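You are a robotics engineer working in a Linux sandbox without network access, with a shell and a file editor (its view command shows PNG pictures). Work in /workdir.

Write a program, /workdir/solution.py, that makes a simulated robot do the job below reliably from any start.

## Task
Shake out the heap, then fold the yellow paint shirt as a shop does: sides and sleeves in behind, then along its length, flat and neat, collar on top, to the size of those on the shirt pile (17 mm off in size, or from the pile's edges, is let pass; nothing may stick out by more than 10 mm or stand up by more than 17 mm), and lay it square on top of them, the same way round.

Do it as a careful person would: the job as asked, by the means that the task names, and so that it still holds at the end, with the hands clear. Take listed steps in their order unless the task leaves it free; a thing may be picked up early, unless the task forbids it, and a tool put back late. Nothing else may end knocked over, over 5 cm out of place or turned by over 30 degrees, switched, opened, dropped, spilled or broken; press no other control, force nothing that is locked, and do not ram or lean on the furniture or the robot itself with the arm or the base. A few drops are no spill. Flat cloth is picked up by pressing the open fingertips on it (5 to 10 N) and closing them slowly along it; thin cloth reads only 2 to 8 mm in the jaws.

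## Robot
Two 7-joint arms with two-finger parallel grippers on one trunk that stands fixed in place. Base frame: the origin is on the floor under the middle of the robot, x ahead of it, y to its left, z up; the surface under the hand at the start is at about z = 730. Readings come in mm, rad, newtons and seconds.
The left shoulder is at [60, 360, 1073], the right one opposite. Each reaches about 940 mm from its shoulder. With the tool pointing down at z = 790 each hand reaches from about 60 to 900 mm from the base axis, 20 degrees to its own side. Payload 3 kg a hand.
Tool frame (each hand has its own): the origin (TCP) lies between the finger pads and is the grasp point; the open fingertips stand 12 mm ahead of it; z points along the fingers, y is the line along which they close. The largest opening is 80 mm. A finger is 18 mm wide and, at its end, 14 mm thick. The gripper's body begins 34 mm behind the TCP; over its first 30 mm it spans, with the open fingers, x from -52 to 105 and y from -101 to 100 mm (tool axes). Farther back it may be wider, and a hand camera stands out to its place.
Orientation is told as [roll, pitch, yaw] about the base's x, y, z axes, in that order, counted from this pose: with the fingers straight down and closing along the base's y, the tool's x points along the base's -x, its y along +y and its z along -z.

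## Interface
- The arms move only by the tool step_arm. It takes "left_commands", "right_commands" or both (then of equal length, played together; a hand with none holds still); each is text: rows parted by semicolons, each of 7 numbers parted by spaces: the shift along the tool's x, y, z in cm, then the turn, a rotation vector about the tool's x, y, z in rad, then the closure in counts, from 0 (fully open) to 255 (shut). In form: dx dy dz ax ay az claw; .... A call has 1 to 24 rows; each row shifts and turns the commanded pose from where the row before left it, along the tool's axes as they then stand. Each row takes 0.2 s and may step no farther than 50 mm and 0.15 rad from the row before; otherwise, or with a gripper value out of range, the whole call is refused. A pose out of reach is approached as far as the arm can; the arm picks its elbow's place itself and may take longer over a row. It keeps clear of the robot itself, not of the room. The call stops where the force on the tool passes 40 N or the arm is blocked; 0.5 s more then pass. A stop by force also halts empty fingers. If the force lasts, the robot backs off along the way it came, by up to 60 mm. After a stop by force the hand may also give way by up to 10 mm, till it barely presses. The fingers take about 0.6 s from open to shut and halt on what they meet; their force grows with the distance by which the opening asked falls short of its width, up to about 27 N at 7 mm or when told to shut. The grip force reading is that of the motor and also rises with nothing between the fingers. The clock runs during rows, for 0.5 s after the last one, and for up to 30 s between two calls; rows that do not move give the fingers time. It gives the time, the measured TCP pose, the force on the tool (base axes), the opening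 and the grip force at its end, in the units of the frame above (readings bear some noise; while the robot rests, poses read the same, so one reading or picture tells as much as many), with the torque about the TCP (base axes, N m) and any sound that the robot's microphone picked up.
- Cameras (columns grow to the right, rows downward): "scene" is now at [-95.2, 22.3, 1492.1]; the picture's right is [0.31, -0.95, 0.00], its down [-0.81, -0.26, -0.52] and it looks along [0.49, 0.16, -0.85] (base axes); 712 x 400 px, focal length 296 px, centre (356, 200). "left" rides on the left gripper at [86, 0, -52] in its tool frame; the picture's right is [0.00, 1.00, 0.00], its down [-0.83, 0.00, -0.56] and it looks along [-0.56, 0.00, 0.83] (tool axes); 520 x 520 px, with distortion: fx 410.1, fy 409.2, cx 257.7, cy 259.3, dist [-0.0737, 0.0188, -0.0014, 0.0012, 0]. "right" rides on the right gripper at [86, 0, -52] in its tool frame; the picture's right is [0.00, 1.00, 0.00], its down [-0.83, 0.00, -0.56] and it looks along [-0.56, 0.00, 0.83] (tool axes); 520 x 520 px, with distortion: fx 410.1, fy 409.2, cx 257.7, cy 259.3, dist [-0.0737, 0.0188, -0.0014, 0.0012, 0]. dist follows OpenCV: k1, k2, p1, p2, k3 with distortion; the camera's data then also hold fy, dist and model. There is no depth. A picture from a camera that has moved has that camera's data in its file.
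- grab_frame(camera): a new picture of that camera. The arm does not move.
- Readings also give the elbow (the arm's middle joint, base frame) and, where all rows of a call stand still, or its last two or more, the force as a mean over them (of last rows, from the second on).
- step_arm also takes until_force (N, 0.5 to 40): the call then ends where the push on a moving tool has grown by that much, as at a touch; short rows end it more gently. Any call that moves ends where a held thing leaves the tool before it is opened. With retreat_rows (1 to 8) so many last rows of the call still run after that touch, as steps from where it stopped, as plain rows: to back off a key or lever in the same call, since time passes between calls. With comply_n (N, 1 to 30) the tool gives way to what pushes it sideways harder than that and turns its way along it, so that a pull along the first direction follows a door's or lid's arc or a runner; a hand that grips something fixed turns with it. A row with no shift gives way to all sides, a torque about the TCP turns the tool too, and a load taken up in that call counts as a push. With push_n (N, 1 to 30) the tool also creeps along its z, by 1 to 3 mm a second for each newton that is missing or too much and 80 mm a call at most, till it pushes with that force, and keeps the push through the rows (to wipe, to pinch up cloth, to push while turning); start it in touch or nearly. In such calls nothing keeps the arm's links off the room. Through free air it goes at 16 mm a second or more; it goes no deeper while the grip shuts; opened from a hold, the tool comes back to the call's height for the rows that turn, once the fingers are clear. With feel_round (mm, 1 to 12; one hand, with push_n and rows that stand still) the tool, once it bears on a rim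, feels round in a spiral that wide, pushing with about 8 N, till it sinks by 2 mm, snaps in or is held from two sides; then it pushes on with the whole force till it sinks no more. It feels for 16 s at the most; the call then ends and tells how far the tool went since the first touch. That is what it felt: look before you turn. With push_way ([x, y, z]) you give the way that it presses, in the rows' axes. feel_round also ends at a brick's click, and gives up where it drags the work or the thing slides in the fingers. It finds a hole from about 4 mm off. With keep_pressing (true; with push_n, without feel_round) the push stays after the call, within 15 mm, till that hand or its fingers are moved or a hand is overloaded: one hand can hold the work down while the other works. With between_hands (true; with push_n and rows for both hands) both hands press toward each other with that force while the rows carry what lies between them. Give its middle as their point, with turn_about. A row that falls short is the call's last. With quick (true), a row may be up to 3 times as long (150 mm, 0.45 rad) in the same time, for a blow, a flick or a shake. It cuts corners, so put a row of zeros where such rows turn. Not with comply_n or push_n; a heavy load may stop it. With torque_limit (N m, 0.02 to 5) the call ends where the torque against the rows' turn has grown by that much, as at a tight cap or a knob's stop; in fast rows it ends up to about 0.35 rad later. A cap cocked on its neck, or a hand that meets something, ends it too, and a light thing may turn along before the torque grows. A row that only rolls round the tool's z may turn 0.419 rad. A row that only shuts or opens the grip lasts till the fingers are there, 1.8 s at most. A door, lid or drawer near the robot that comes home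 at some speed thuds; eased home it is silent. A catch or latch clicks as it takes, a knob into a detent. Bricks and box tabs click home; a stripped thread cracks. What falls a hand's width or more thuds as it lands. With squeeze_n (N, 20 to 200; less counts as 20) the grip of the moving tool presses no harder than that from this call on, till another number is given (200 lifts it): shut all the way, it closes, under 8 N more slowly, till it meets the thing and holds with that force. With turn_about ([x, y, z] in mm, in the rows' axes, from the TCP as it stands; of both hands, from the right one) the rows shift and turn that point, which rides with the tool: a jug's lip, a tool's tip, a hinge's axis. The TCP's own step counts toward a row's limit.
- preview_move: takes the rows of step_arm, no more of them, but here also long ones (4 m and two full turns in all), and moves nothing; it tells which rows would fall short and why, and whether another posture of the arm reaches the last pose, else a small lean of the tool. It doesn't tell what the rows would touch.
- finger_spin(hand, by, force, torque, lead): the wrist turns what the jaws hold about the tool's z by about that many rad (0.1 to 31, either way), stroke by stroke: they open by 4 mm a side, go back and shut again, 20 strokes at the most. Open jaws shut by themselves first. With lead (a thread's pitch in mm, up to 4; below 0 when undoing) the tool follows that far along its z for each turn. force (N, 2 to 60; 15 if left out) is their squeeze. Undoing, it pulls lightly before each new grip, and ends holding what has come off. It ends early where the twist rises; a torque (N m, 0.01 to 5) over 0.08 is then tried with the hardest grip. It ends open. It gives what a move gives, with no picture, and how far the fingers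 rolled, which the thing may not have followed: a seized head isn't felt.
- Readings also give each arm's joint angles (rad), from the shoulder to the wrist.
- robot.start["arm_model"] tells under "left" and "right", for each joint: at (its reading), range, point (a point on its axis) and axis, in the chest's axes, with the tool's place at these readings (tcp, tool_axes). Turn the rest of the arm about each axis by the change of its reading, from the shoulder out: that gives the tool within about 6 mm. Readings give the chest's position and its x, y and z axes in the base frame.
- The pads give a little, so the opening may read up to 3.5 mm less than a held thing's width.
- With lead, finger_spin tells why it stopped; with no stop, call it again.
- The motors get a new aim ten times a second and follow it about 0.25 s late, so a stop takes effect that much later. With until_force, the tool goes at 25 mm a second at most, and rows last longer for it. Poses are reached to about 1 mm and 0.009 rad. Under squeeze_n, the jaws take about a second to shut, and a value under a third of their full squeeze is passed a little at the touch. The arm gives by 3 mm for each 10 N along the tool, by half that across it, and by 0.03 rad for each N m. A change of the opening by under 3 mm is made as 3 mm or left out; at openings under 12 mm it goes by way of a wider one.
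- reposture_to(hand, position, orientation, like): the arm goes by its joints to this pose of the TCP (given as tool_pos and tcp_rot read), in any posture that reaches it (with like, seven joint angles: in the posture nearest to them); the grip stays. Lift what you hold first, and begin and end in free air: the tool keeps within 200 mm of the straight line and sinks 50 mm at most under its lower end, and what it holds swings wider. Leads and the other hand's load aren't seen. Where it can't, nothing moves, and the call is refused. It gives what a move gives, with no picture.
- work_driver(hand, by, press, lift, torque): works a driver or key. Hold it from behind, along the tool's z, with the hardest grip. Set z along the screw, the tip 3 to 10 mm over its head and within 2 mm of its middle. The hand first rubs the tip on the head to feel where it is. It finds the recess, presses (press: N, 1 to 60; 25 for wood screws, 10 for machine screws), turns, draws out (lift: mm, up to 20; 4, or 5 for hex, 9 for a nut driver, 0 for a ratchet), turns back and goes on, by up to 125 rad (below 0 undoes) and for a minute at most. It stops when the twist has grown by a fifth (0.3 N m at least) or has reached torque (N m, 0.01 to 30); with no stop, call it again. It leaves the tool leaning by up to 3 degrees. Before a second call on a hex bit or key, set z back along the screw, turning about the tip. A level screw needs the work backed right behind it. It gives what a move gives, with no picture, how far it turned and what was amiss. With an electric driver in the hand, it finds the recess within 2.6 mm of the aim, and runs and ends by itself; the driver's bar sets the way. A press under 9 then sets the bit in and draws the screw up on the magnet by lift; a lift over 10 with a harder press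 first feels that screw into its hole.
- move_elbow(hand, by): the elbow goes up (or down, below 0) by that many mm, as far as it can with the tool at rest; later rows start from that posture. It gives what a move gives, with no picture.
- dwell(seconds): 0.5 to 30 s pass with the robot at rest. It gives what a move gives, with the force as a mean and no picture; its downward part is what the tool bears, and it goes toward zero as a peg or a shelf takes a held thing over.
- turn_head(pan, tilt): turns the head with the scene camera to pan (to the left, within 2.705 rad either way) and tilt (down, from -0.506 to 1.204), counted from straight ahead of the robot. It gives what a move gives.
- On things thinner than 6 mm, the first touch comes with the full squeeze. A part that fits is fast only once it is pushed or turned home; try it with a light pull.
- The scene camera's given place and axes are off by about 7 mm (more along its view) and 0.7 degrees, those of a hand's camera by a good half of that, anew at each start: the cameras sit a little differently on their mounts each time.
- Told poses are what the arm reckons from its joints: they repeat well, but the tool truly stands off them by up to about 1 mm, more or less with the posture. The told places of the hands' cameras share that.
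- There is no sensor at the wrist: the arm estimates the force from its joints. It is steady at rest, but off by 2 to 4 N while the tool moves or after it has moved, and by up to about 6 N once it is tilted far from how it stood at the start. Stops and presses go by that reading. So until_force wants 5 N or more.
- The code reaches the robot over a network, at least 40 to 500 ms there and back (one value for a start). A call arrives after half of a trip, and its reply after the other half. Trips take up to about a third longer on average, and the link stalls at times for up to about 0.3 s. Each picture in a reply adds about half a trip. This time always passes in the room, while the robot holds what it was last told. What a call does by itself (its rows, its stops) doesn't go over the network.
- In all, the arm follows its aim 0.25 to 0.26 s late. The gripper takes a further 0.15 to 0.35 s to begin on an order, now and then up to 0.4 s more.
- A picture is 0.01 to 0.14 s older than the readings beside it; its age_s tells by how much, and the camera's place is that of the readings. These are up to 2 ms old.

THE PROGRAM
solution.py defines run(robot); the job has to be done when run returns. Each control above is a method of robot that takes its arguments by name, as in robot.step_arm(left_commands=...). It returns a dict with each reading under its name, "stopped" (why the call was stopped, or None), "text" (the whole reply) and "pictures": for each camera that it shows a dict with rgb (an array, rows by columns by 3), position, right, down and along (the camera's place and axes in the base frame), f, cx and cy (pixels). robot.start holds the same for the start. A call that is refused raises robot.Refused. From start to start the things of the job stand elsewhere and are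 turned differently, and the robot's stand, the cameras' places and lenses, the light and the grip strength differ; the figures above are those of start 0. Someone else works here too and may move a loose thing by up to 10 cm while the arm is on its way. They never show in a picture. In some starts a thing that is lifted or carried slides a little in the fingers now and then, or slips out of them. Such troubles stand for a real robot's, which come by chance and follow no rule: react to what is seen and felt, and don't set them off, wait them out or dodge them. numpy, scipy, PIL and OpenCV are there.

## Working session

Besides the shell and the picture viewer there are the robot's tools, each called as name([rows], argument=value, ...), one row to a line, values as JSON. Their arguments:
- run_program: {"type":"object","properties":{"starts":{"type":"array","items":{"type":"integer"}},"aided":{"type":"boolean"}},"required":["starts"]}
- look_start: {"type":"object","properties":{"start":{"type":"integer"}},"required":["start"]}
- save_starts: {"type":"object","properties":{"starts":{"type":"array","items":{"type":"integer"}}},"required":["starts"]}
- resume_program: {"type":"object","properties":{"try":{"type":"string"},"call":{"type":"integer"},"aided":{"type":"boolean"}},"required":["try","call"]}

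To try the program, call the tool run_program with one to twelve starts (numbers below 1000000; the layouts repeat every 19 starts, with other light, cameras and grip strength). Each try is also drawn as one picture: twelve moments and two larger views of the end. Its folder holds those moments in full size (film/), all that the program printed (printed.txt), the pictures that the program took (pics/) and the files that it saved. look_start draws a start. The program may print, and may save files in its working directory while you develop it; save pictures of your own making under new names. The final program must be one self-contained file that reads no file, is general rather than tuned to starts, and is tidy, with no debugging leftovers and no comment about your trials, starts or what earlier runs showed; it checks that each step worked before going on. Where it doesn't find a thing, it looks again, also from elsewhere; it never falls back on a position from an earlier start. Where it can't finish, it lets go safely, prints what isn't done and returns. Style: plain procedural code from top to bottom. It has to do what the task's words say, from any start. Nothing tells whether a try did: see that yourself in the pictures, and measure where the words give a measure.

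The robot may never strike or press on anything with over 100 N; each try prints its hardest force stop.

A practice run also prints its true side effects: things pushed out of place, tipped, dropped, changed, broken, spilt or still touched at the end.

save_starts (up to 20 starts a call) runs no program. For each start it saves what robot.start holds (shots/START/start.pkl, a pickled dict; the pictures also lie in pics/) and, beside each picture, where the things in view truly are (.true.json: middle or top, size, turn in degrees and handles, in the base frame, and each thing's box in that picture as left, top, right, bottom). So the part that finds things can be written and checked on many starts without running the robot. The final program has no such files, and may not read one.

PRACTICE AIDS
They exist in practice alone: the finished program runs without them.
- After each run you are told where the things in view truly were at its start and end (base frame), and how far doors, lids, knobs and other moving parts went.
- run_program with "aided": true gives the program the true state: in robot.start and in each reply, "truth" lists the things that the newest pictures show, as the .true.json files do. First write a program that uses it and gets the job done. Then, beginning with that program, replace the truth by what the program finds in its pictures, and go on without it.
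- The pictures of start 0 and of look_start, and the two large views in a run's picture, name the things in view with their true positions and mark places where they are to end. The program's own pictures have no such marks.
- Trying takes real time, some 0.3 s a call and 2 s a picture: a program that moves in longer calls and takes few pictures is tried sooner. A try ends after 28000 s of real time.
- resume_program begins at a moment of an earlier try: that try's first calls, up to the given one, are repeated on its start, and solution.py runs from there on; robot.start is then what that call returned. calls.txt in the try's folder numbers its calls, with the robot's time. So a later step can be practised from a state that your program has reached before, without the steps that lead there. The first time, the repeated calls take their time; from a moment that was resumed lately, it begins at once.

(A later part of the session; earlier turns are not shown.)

View /tmp/lay.png

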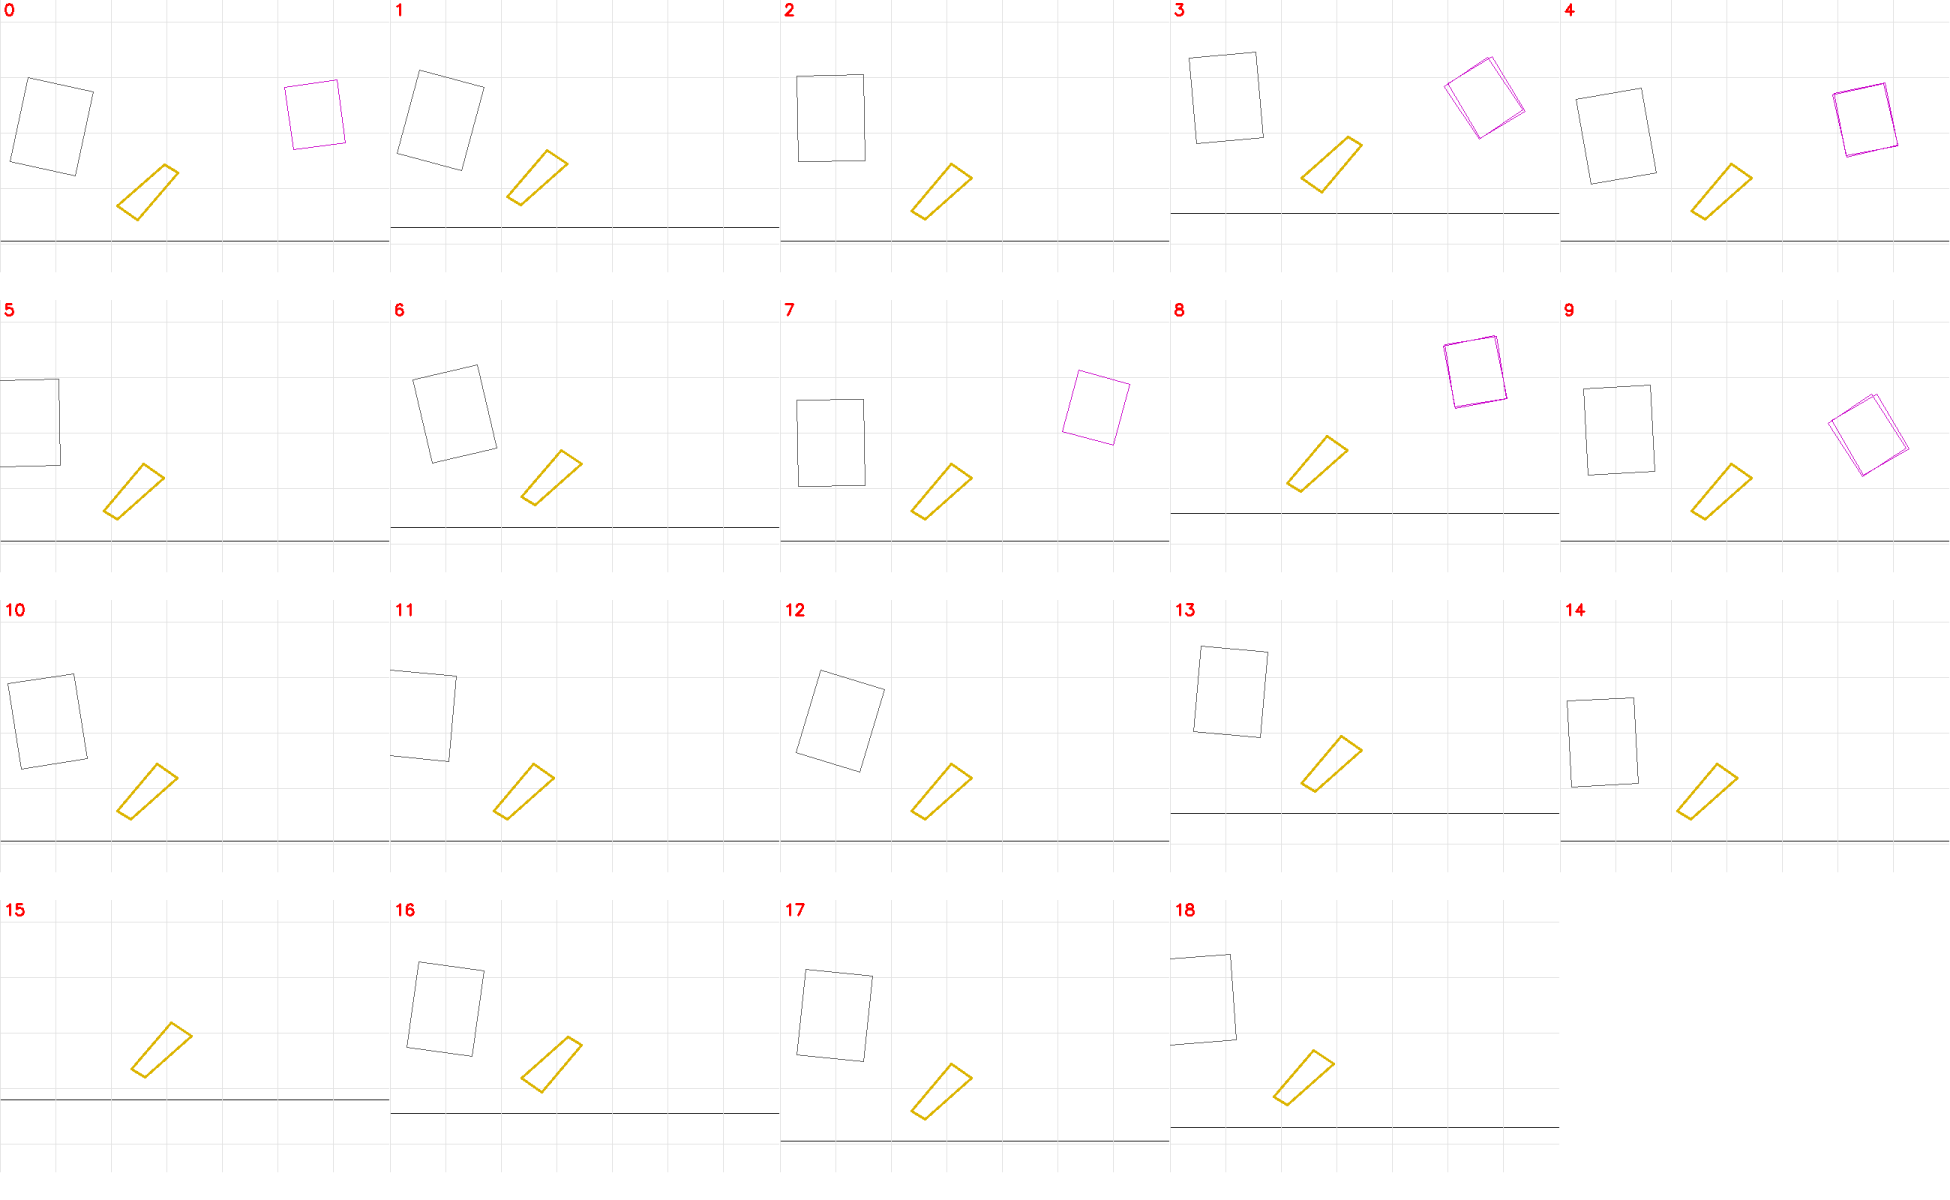

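```bash
cd /workdir && sed -n 40,70p runs/008_start30/calls.txt | cut -c1-150; grep -n -A4 -E "^\[(4[4-9]|5[0-9]|6[0-1])\]" runs/008_start30/log.txt | cut -c1-250 | head -90; for s in 19 24; do grep -B12 -m1 "passed its limit" runs/008_start$s/log.txt | cut -c1-250; done
```

```text
40 56.0 s grab_frame
41 56.2 s grab_frame
42 58.8 s step_arm
43 58.9 s grab_frame
44 59.1 s grab_frame
45 61.8 s step_arm
46 61.9 s grab_frame
47 62.1 s grab_frame
48 63.6 s step_arm
49 64.5 s step_arm
50 65.9 s step_arm
51 66.0 s grab_frame
52 66.3 s grab_frame
53 69.3 s step_arm
54 71.3 s step_arm
55 72.2 s step_arm
56 73.6 s step_arm
57 78.8 s step_arm
58 79.0 s grab_frame
59 79.2 s grab_frame
60 80.5 s step_arm
61 82.1 s step_arm
62 82.2 s grab_frame
63 82.4 s grab_frame
64 84.9 s step_arm
65 85.0 s grab_frame
66 85.2 s grab_frame
67 90.5 s step_arm
68 90.6 s grab_frame
69 90.8 s grab_frame
70 92.4 s step_arm
139:[44] t=58.8 real=850 grab_frame right spread_out>look>picture_from
140-     T top_z=762 own_corners=[[509, 203, 733], [496, -108, 742], [766, -190, 746], [788, 207, 742]] lies_open=0.66 neck=[666, 36, 732]
141-KEEP 4 look
142-RES map_cloth {'corner': [180.0, -410.0], 'whole': 1.0, 'area': 98254.0, 'blots': 3138.0, 'middle': [650.5, 34.8]}
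143-RES straight_edges [{'ends': [[495.1, -106.0], [509.5, 200.5]], 'middle': [502.3, 47.2], 'inward': [0.999, -0.047], 'stitch': 0.095, 'score': 1.3}, {'ends': [[509.5, 200.5], [800.5, 222.5]], 'middle': [655.0, 211.5], 'inward': [0.075, -0.997], 's
--
145:[45] t=61.8 real=855 step_arm  spread_out>pinch>pinch
146-     l [520.8, 183.2, 852.8] aim [520.8 181.9 852. ] F [0.2, 0.4, -2.0] w 40.1 q [ 0.1  0.2  0.3  2.4 -0.2  0.5 -1.1] ey 327.0
147-     r [508.6, -88.9, 851.7] aim [508.8 -88.7 852. ] F [0.3, 1.9, 1.8] w 40.1 q [ 0.3  0.3  0.2  2.3 -0.1  0.5 -0.9] ey -288.0
148-     T top_z=762 own_corners=[[509, 203, 733], [496, -108, 742], [766, -190, 746], [788, 207, 742]] lies_open=0.66 neck=[666, 36, 732]
149:[46] t=61.8 real=856 grab_frame left pinch>check_unmoved>picture_from
150-     T top_z=762 own_corners=[[509, 203, 733], [496, -108, 742], [766, -190, 746], [788, 207, 742]] lies_open=0.66 neck=[666, 36, 732]
151:[47] t=61.8 real=858 grab_frame right pinch>check_unmoved>picture_from
152-     T top_z=762 own_corners=[[509, 203, 733], [496, -108, 742], [766, -190, 746], [788, 207, 742]] lies_open=0.66 neck=[666, 36, 732]
153:[48] t=63.6 real=868 step_arm  spread_out>pinch>pinch
154-     l [520.6, 183.0, 744.2] aim [520.8 181.9 741.4] F [1.1, 0.5, 4.5] w 40.1 q [ 0.2  0.5  0.2  2.4 -0.3  0.3 -1. ] ey 309.9
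155-     r [509.3, -87.6, 744.3] aim [508.8 -88.7 741.4] F [-0.8, 0.8, 4.9] w 39.9 q [ 0.4  0.6  0.1  2.3 -0.2  0.3 -0.8] ey -255.0
156-     T top_z=762 own_corners=[[509, 204, 734], [498, -107, 742], [766, -190, 746], [788, 207, 742]] lies_open=0.66 neck=[666, 36, 732]
157:[49] t=64.5 real=880 step_arm  spread_out>pinch>pinch
158-     l [520.8, 182.8, 744.1] aim [520.8 181.9 741.4] F [0.3, 1.2, 5.6] w 39.9 q [ 0.2  0.5  0.2  2.4 -0.3  0.3 -1. ] ey 309.9
159-     r [509.3, -87.5, 744.0] aim [508.8 -88.7 739.9] F [-0.8, -0.1, 8.6] w 39.9 q [ 0.4  0.6  0.1  2.3 -0.2  0.3 -0.8] ey -254.0
160-     T top_z=762 own_corners=[[509, 204, 734], [498, -107, 742], [766, -190, 746], [788, 207, 742]] lies_open=0.66 neck=[666, 36, 732]
161:[50] t=65.9 real=905 step_arm  pinch>pinch>set_opening
162-     l [521.2, 182.0, 744.2] aim [520.8 181.9 741.4] F [2.6, -0.2, 5.0] w 3.0 q [ 0.2  0.5  0.2  2.4 -0.3  0.3 -1. ] ey 309.0
163-     r [510.4, -87.3, 744.2] aim [508.8 -88.7 739.9] F [-0.2, 1.5, 9.1] w 3.2 q [ 0.4  0.6  0.1  2.2 -0.2  0.3 -0.8] ey -254.0
164-     T top_z=763 own_corners=[[520, 201, 731], [509, -101, 747], [746, -197, 743], [782, 208, 743]] lies_open=0.65 neck=[661, 36, 732]
165:[51] t=65.9 real=910 grab_frame left pinch>snap>picture_from
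166-     T top_z=763 own_corners=[[520, 201, 731], [509, -101, 747], [746, -197, 743], [782, 208, 743]] lies_open=0.65 neck=[661, 36, 732]
167:[52] t=65.9 real=916 grab_frame right pinch>snap>picture_from
168-     T top_z=763 own_corners=[[520, 201, 731], [509, -101, 747], [746, -197, 743], [782, 208, 743]] lies_open=0.65 neck=[661, 36, 732]
169:[53] t=69.3 real=974 step_arm  spread_out>shake_and_lay
170-     l [399.7, 140.7, 1200.4] aim [ 400.   140.4 1200. ] F [0.8, 0.1, -1.3] w 3.0 q [ 0.1 -0.5  0.3  2.2  0.2  1.4 -1.2] ey 345.2
171-     r [400.3, -120.4, 1199.4] aim [ 400.  -120.4 1200. ] F [-0.1, 0.7, 0.6] w 3.2 q [ 0.4 -0.5  0.2  2.2  0.1  1.4 -1. ] ey -368.9
172-     T top_z=1208 own_corners=[[397, 159, 1188], [399, -134, 1202], [399, -197, 867], [392, 203, 872]] lies_open=0.14 neck=[384, -2, 791]
173:[54] t=71.3 real=1001 step_arm  spread_out>shake_and_lay
174-     l [399.4, 164.1, 1200.2] aim [ 400.  245. 1200.] F [1.4, -4.7, -1.4] w 3.0 q [ 0.1 -0.6  0.3  2.3  0.2  1.4 -1.2] ey 348.8
175-     r [399.7, -143.0, 1200.3] aim [ 400. -225. 1200.] F [-0.2, 3.2, 1.5] w 3.2 q [ 0.4 -0.5  0.2  2.2  0.1  1.4 -1.1] ey -375.0
176-     ! stopped in row 4 (left hand): the force on the tool changed by as much as was asked; the commanded pose now lies on the row's line, as far along as the tool got
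177-     T top_z=1208 own_corners=[[397, 183, 1187], [399, -156, 1203], [384, -177, 867], [397, 202, 873]] lies_open=0.12 neck=[386, 0, 798]
178:[55] t=72.2 real=1014 step_arm  spread_out>shake_and_lay
179-     l [400.0, 158.7, 1200.8] aim [ 400.   157.6 1200. ] F [1.3, -2.5, -2.0] w 3.0 q [ 0.1 -0.6  0.3  2.2  0.2  1.4 -1.2] ey 347.8
180-     r [400.2, -138.4, 1199.1] aim [ 400.  -137.6 1200. ] F [0.8, 1.0, 0.7] w 3.2 q [ 0.4 -0.5  0.2  2.2  0.1  1.4 -1.1] ey -373.0
181-     T top_z=1208 own_corners=[[397, 177, 1188], [399, -152, 1202], [377, -176, 864], [394, 207, 873]] lies_open=0.12 neck=[392, 3, 794]
182:[56] t=73.6 real=1041 step_arm  _run_code>spread_out>shake_and_lay
183-     l [399.3, 157.3, 1203.3] aim [ 400.   157.9 1200.2] F [0.1, -2.2, -0.7] w 3.0 q [ 0.1 -0.5  0.3  2.2  0.2  1.4 -1.2] ey 349.2
184-     r [398.8, -138.1, 1201.0] aim [ 400.1 -137.8 1199.7] F [1.5, 1.1, -0.6] w 3.2 q [ 0.4 -0.5  0.2  2.2  0.1  1.4 -1.1] ey -374.9
185-     T top_z=1210 own_corners=[[397, 176, 1190], [398, -151, 1204], [375, -153, 862], [384, 194, 866]] lies_open=0.11 neck=[392, 6, 794]
186:[57] t=78.8 real=1136 step_arm  spread_out>shake_and_lay
187-     l [746.0, 158.3, 752.6] aim [745.  157.6 752. ] F [0.3, -2.6, -1.5] w 3.0 q [ 0.1  0.9  0.3  1.6 -0.5  0.5 -0.9] ey 324.0
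188-     r [745.0, -139.0, 752.8] aim [ 745.  -137.6  752. ] F [0.4, 2.4, -0.2] w 3.2 q [ 0.2  0.9  0.2  1.6 -0.4  0.5 -1. ] ey -295.9
189-     T top_z=761 own_corners=[[746, 177, 739], [744, -152, 755], [477, -205, 731], [494, 194, 736]] lies_open=0.89 neck=[361, 13, 732]
190:[58] t=78.8 real=1140 grab_frame left let_go>snap>picture_from
191-     T top_z=760 own_corners=[[746, 178, 739], [743, -152, 754], [477, -205, 731], [494, 194, 736]] lies_open=0.89 neck=[361, 13, 732]
192:[59] t=78.8 real=1145 grab_frame right let_go>snap>picture_from
193-     T top_z=760 own_corners=[[746, 178, 739], [744, -153, 754], [477, -205, 731], [494, 194, 736]] lies_open=0.89 neck=[361, 13, 732]
194:[60] t=80.5 real=1166 step_arm  let_go>let_go>set_opening
195-     l [745.8, 159.0, 751.9] aim [745.  157.6 752. ] F [0.9, -1.2, -1.8] w 40.1 q [ 0.1  0.9  0.3  1.6 -0.5  0.5 -0.9] ey 324.0
196-     r [745.1, -140.6, 751.4] aim [ 745.  -137.6  752. ] F [0.4, 1.5, 1.2] w 40.3 q [ 0.2  0.9  0.2  1.6 -0.4  0.5 -1. ] ey -296.9
197-     T top_z=760 own_corners=[[733, 175, 758], [738, -134, 749], [480, -206, 731], [494, 194, 736]] lies_open=0.88 neck=[362, 13, 732]
198:[61] t=82.1 real=1191 step_arm  shake_and_lay>let_go>let_go
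199-     l [781.0, 159.2, 821.0] aim [780.  157.6 822. ] F [1.3, 0.1, -2.2] w 40.1 q [ 0.   0.9  0.3  1.5 -0.5  0.6 -1. ] ey 327.9
200-     r [780.0, -140.9, 820.8] aim [ 780.  -137.6  822. ] F [0.4, -1.1, 0.7] w 40.3 q [ 0.1  0.9  0.2  1.5 -0.4  0.6 -1.1] ey -304.1
201-     T top_z=758 own_corners=[[775, 175, 755], [758, -131, 755], [481, -206, 731], [499, 196, 736]] lies_open=0.9 neck=[367, 16, 732]
202-[62] t=82.1 real=1194 grab_frame left let_go>snap>picture_from
     T top_z=841 own_corners=[[464, 63, 731], [392, 54, 731], [336, 157, 731], [440, -18, 731]] lies_open=0.2 neck=[301, 81, 735]
[25] t=30.4 real=98 step_arm  spread_out>pinch>pinch
     l [335.3, 139.7, 746.4] aim [334.4 139.  747.4] F [1.0, -0.9, 2.8] w 50.0 q [ 0.5  0.4  0.   2.8 -0.6  0.  -0.1] ey 264.1
     r [439.6, -6.7, 748.0] aim [439.3  -6.9 747.4] F [1.6, -0.3, 1.0] w 49.6 q [ 0.6  0.6  0.1  2.3 -0.3  0.3 -1.1] ey -222.1
     T top_z=826 own_corners=[[464, 63, 731], [392, 54, 731], [335, 156, 734], [439, -18, 731]] lies_open=0.2 neck=[301, 81, 735]
[26] t=31.2 real=119 step_arm  spread_out>pinch>pinch
     l [335.7, 139.5, 744.7] aim [334.4 139.  740.4] F [1.3, -2.1, 4.2] w 50.0 q [ 0.5  0.4  0.   2.8 -0.6  0.  -0.1] ey 264.8
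     r [440.2, -6.0, 746.4] aim [439.3  -6.9 740.4] F [0.7, -2.9, 15.3] w 49.6 q [ 0.6  0.6  0.1  2.3 -0.3  0.3 -1.1] ey -221.0
     T top_z=825 own_corners=[[464, 63, 731], [392, 54, 731], [335, 156, 732], [440, -17, 731]] lies_open=0.2 neck=[301, 81, 735]
[27] t=32.0 real=147 step_arm  spread_out>pinch>pinch
     l [335.9, 139.5, 744.4] aim [334.4 139.  739.5] F [1.1, 0.8, 4.5] w 50.0 q [ 0.5  0.4  0.   2.8 -0.6  0.  -0.1] ey 264.9
     r [440.4, -6.1, 747.4] aim [439.3  -6.9 743.9] F [0.0, 0.1, 3.1] w 49.6 q [ 0.6  0.6  0.1  2.3 -0.3  0.3 -1.1] ey -221.9
     ! stopped in row 1 (left hand): the force on the tool passed its limit at 40 N (the readings are from after the stop); the commanded pose is now the measured one
     T top_z=841 own_corners=[[312, 123, 731], [384, 132, 731], [440, 29, 731], [336, 204, 731]] lies_open=0.2 neck=[475, 105, 735]
[25] t=29.9 real=98 step_arm  spread_out>pinch>pinch
     l [339.3, 197.2, 747.7] aim [338.9 196.7 747.4] F [-0.8, 1.2, 4.2] w 50.3 q [ 0.4  0.4 -0.1  2.8 -0.9 -0.   0.2] ey 295.8
     r [438.2, 49.4, 748.0] aim [438.7  49.  747.4] F [1.6, -0.9, -0.8] w 49.8 q [ 0.6  0.6  0.2  2.1 -0.3  0.4 -0.8] ey -202.9
     T top_z=818 own_corners=[[312, 123, 731], [384, 131, 731], [440, 30, 733], [337, 204, 731]] lies_open=0.2 neck=[475, 105, 735]
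[26] t=30.7 real=123 step_arm  spread_out>pinch>pinch
     l [339.5, 197.7, 746.5] aim [338.9 196.7 740.4] F [0.6, -0.3, 14.9] w 50.3 q [ 0.4  0.4 -0.1  2.8 -0.9 -0.   0.2] ey 296.1
     r [439.5, 49.4, 745.3] aim [438.7  49.  740.4] F [-1.2, -3.1, 8.7] w 50.0 q [ 0.6  0.6  0.2  2.1 -0.3  0.4 -0.8] ey -202.1
     T top_z=817 own_corners=[[312, 123, 731], [384, 131, 731], [440, 30, 733], [337, 204, 731]] lies_open=0.2 neck=[475, 104, 735]
[27] t=32.2 real=180 step_arm  pinch>pinch>set_opening
     l [337.6, 196.3, 747.5] aim [338.9 196.7 740.4] F [1.2, -0.1, 5.1] w 6.9 q [ 0.3  0.4 -0.   2.8 -0.9 -0.   0.2] ey 299.1
     r [439.4, 49.6, 745.7] aim [438.7  49.  740.4] F [0.0, 0.0, 0.3] w 5.2 q [ 0.6  0.6  0.2  2.1 -0.3  0.4 -0.8] ey -201.9
     ! stopped in row 1 (left hand): the force on the tool passed its limit at 42 N (the readings are from after the stop); the commanded pose is now the measured one
```

```bash
cd /workdir && python - <<'E'
import pickle,numpy as np
s=pickle.load(open('shots/0/start.pkl','rb'))
np.set_printoptions(precision=2,suppress=True)
for h in ('left','right'):
    m=s['arm_model'][h]; print(h); print(np.array(m['range']).T); print(np.array(m['at'])); print(np.array(m['point'])); print(m['tcp'])
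E
grep -h -B3 "passed its limit" runs/*/log.txt | cut -c1-200 | head -60
```

```text
left
[[-2.86 -1.73 -2.86  0.1  -2.86 -0.58 -3.65]
 [ 2.86  1.73  2.86  3.04  2.86  3.12  2.08]]
[ 0.1  -0.44  0.12  2.63  0.06  0.95  0.17]
[[ 60.  360.    0. ]
 [ 60.  360.    0. ]
 [-74.5 373.4 285.6]
 [ -1.8 356.2 320.7]
 [352.1 289.5 164. ]
 [352.1 289.5 164. ]
 [438.7 274.5  56.9]]
[438.5, 274.4, -43.1]
right
[[-2.86 -1.73 -2.86  0.1  -2.86 -0.58 -3.65]
 [ 2.86  1.73  2.86  3.04  2.86  3.12  2.08]]
[ 0.28  0.19  0.07  2.03 -0.01  0.92  0.36]
[[  60.  -360.     0. ]
 [  60.  -360.     0. ]
 [ 116.1 -343.7  310.6]
 [ 192.2 -315.8  295.3]
 [ 526.1 -192.1  129.5]
 [ 526.1 -192.1  129.5]
 [ 608.5 -161.2   22.6]]
[608.5, -161.1, -77.4]
     left [549.8, 177.3, 1149.5] [0.0, 0.25, -1.567] F [0.7, -0.8, -1.8] w 80.0 g 0.1 q [-0.009, -0.065, 0.435, 1.923, -0.202, 1.384, -1.094] e [115.0, 326.1, 1393.1]
     right [550.4, -223.2, 1150.4] [-0.003, 0.248, 1.565] F [-0.3, 0.2, 0.6] w 80.0 g 0.1 q [0.22, -0.115, 0.131, 1.99, -0.225, 1.356, -1.159] e [102.0, -340.1, 1395.8]
     T {'centre': [441.0, 77.0, 762.0], 'top_z': 841.0, 'own_corners': [[362.0, 73.0, 731.0], [434.0, 82.0, 731.0], [490.0, -21.0, 731.0], [386.0, 154.0, 731.0]], 'lies_open': 0.2, 'neck': [525.0, 55.
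[14] down t=17.9 real=44 stopped in row 10 (right hand): the force on the tool passed its limit at 40 N (the readings are from after the stop); the commanded pose is now the measured one
     left [427.7, 142.9, 952.2] [-0.023, 0.047, -2.473] F [-0.5, -0.6, 0.1] w 53.0 g 0.0 q [0.176, -0.182, 0.377, 2.604, 0.023, 0.71, -1.943] e [73.1, 327.1, 1398.1]
     right [500.5, -47.9, 953.2] [-0.028, 0.054, 0.402] F [0.5, 0.1, 1.4] w 53.0 g 0.0 q [0.36, 0.162, 0.265, 2.182, -0.077, 0.864, 0.272] e [173.8, -293.9, 1372.1]
     ! stopped in row 10 (right hand): the force on the tool passed its limit at 40 N (the readings are from after the stop); the commanded pose is now the measured one
--
     left [500.3, 176.8, 1149.0] [-0.003, 0.251, -1.567] F [1.3, 0.3, -1.8] w 80.0 g 0.1 q [-0.012, -0.215, 0.456, 2.072, -0.136, 1.375, -1.105] e [65.9, 324.2, 1398.0]
     right [500.0, -223.4, 1150.0] [-0.002, 0.248, 1.571] F [-1.1, -0.5, -1.6] w 80.0 g 0.2 q [0.119, -0.267, 0.248, 2.143, -0.171, 1.346, -1.169] e [50.9, -340.9, 1398.9]
     T {'centre': [391.0, 77.0, 762.0], 'top_z': 841.0, 'own_corners': [[312.0, 73.0, 731.0], [384.0, 82.0, 731.0], [440.0, -21.0, 731.0], [336.0, 154.0, 731.0]], 'lies_open': 0.2, 'neck': [475.0, 55.
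[14] down t=21.0 real=45 stopped in row 11 (right hand): the force on the tool passed its limit at 40 N (the readings are from after the stop) (hand on the other arm); the commanded pose is now the me
     left [375.1, 147.1, 945.1] [-0.021, 0.029, -2.513] F [0.2, 1.8, -2.3] w 49.9 g 0.0 q [0.291, -0.304, 0.332, 2.751, 0.099, 0.693, -1.981] e [33.0, 339.9, 1397.8]
     right [448.3, -44.7, 945.4] [-0.019, 0.046, 0.393] F [-1.5, 1.0, -0.2] w 53.1 g 0.1 q [0.206, 0.07, 0.476, 2.335, -0.052, 0.794, 0.328] e [145.9, -303.1, 1383.0]
     ! stopped in row 11 (right hand): the force on the tool passed its limit at 40 N (the readings are from after the stop) (hand on the other arm); the commanded pose is now the measured one
--
     left [599.4, 139.9, 1149.7] [0.005, 0.243, -1.567] F [1.0, -1.7, -1.0] w 80.0 g 0.0 q [0.14, 0.138, 0.346, 1.689, -0.265, 1.438, -1.033] e [175.2, 316.0, 1374.9]
     right [599.1, -260.2, 1150.3] [-0.002, 0.248, 1.567] F [0.7, 0.8, 0.5] w 80.0 g 0.1 q [0.051, -0.007, 0.213, 1.869, -0.243, 1.349, -1.241] e [137.2, -339.1, 1390.1]
     T {'centre': [485.0, 9.0, 762.0], 'top_z': 841.0, 'own_corners': [[564.0, 13.0, 731.0], [492.0, 4.0, 731.0], [436.0, 107.0, 731.0], [540.0, -68.0, 731.0]], 'lies_open': 0.2, 'neck': [401.0, 31.0,
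[14] down t=22.2 real=47 stopped in row 11 (right hand): the force on the tool passed its limit at 40 N (the readings are from after the stop); the commanded pose is now the measured one
     left [465.9, 102.5, 934.1] [-0.009, 0.017, -2.728] F [0.8, 3.2, 0.0] w 49.6 g 0.1 q [0.171, 0.016, 0.398, 2.449, -0.04, 0.677, -2.128] e [134.0, 314.9, 1388.0]
     right [541.2, -85.7, 935.0] [-0.014, 0.031, 0.577] F [0.2, -4.0, 0.3] w 49.9 g 0.1 q [0.225, 0.223, 0.302, 2.164, -0.113, 0.799, 0.023] e [196.8, -303.0, 1364.0]
     ! stopped in row 11 (right hand): the force on the tool passed its limit at 40 N (the readings are from after the stop); the commanded pose is now the measured one
--
     left [599.5, 139.8, 1149.9] [0.002, 0.249, -1.569] F [-0.3, 0.1, -0.9] w 80.0 g 0.1 q [0.155, 0.14, 0.33, 1.684, -0.269, 1.449, -1.035] e [175.9, 315.1, 1375.0]
     right [600.0, -260.0, 1149.8] [0.0, 0.251, 1.569] F [-1.0, -1.3, -1.0] w 80.0 g 0.1 q [0.017, -0.002, 0.246, 1.866, -0.248, 1.353, -1.243] e [139.1, -338.0, 1388.8]
     T {'centre': [485.0, 9.0, 762.0], 'top_z': 841.0, 'own_corners': [[564.0, 13.0, 731.0], [492.0, 4.0, 731.0], [436.0, 107.0, 731.0], [540.0, -68.0, 731.0]], 'lies_open': 0.2, 'neck': [401.0, 31.0,
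[14] down t=16.2 real=40 stopped in row 11 (right hand): the force on the tool passed its limit at 40 N (the readings are from after the stop) (hand on the other arm); the commanded pose is now the me
     left [466.5, 99.6, 940.8] [-0.026, 0.03, -2.765] F [-0.3, 1.9, -0.1] w 50.0 g 0.1 q [0.19, 0.009, 0.387, 2.431, -0.066, 0.707, -2.136] e [132.0, 314.1, 1388.0]
     right [543.9, -89.2, 941.4] [-0.026, 0.047, 0.607] F [-1.3, -3.6, 1.9] w 52.8 g 1.5 q [0.195, 0.22, 0.328, 2.145, -0.134, 0.836, 0.002] e [197.1, -306.0, 1364.0]
     ! stopped in row 11 (right hand): the force on the tool passed its limit at 40 N (the readings are from after the stop) (hand on the other arm); the commanded pose is now the measured one
--
     left [500.0, 227.2, 1149.2] [-0.001, 0.25, -1.567] F [2.4, 0.4, -1.0] w 80.0 g 0.1 q [-0.093, -0.288, 0.429, 2.149, -0.12, 1.34, -1.218] e [44.9, 324.0, 1397.1]
     right [500.7, -173.1, 1150.0] [-0.002, 0.251, 1.571] F [-1.3, -1.3, 0.1] w 80.0 g 0.2 q [0.328, -0.19, 0.148, 2.065, -0.199, 1.382, -1.049] e [75.1, -341.9, 1399.1]
     T {'centre': [391.0, 127.0, 762.0], 'top_z': 841.0, 'own_corners': [[312.0, 123.0, 731.0], [384.0, 132.0, 731.0], [440.0, 29.0, 731.0], [336.0, 204.0, 731.0]], 'lies_open': 0.2, 'neck': [475.0, 1
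[14] down t=19.8 real=47 stopped in row 11 (right hand): the force on the tool passed its limit at 40 N (the readings are from after the stop) (hand on the other arm); the commanded pose is now the me
     left [374.5, 196.8, 943.8] [-0.019, 0.03, -2.527] F [1.7, 2.6, 0.5] w 50.0 g 0.0 q [0.234, -0.387, 0.283, 2.833, 0.11, 0.689, -2.115] e [10.0, 347.9, 1395.9]
     right [446.5, 4.6, 944.4] [-0.018, 0.045, 0.4] F [-2.4, -3.2, 1.0] w 53.0 g 0.2 q [0.447, 0.154, 0.312, 2.225, -0.066, 0.82, 0.403] e [163.0, -283.0, 1373.0]
     ! stopped in row 11 (right hand): the force on the tool passed its limit at 40 N (the readings are from after the stop) (hand on the other arm); the commanded pose is now the measured one
--
     left [599.7, 177.3, 1149.8] [0.0, 0.248, -1.569] F [2.0, -0.8, -0.9] w 80.1 g 0.0 q [0.038, 0.089, 0.38, 1.751, -0.262, 1.417, -1.094] e [163.1, 324.8, 1380.9]
     right [600.5, -222.2, 1149.4] [0.0, 0.255, 1.567] F [0.2, -1.3, 0.7] w 80.1 g 0.0 q [0.08, 0.035, 0.255, 1.819, -0.253, 1.381, -1.173] e [149.1, -332.1, 1385.8]
     T {'centre': [491.0, 77.0, 762.0], 'top_z': 841.0, 'own_corners': [[412.0, 73.0, 731.0], [484.0, 82.0, 731.0], [540.0, -21.0, 731.0], [436.0, 154.0, 731.0]], 'lies_open': 0.2, 'neck': [575.0, 55.
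[14] down t=17.5 real=41 stopped in row 11 (left hand): the force on the tool passed its limit at 40 N (the readings are from after the stop) (hand on the other arm); the commanded pose is now the mea
     left [475.2, 147.6, 943.6] [-0.021, 0.021, -2.494] F [3.0, 2.9, -2.6] w 49.9 g 0.0 q [0.099, -0.042, 0.38, 2.48, -0.017, 0.709, -2.002] e [119.7, 323.2, 1392.1]
     right [548.7, -43.0, 943.5] [-0.014, 0.024, 0.379] F [-2.8, -2.1, 1.9] w 49.9 g 0.1 q [0.284, 0.283, 0.305, 2.053, -0.124, 0.848, 0.284] e [210.0, -290.0, 1354.0]
     ! stopped in row 11 (left hand): the force on the tool passed its limit at 40 N (the readings are from after the stop) (hand on the other arm); the commanded pose is now the measured one
--
[27] t=32.0 real=147 step_arm  spread_out>pinch>pinch
     l [335.9, 139.5, 744.4] aim [334.4 139.  739.5] F [1.1, 0.8, 4.5] w 50.0 q [ 0.5  0.4  0.   2.8 -0.6  0.  -0.1] ey 264.9
     r [440.4, -6.1, 747.4] aim [439.3  -6.9 743.9] F [0.0, 0.1, 3.1] w 49.6 q [ 0.6  0.6  0.1  2.3 -0.3  0.3 -1.1] ey -221.9
     ! stopped in row 1 (left hand): the force on the tool passed its limit at 40 N (the readings are from after the stop); the commanded pose is now the measured one
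--
    ~~~~^^^^^^^^^^^^^^^^^^
  File "solution.py", line 126, in play
    raise Setback(reply['stopped'] or 'a move was out of reach')
<run_path>.Setback: stopped in row 1 (left hand): the force on the tool passed its limit at 40 N (the readings are from after the stop); the commanded pose is now the measured one
--
[27] t=32.2 real=180 step_arm  pinch>pinch>set_opening
     l [337.6, 196.3, 747.5] aim [338.9 196.7 740.4] F [1.2, -0.1, 5.1] w 6.9 q [ 0.3  0.4 -0.   2.8 -0.9 -0.   0.2] ey 299.1
```

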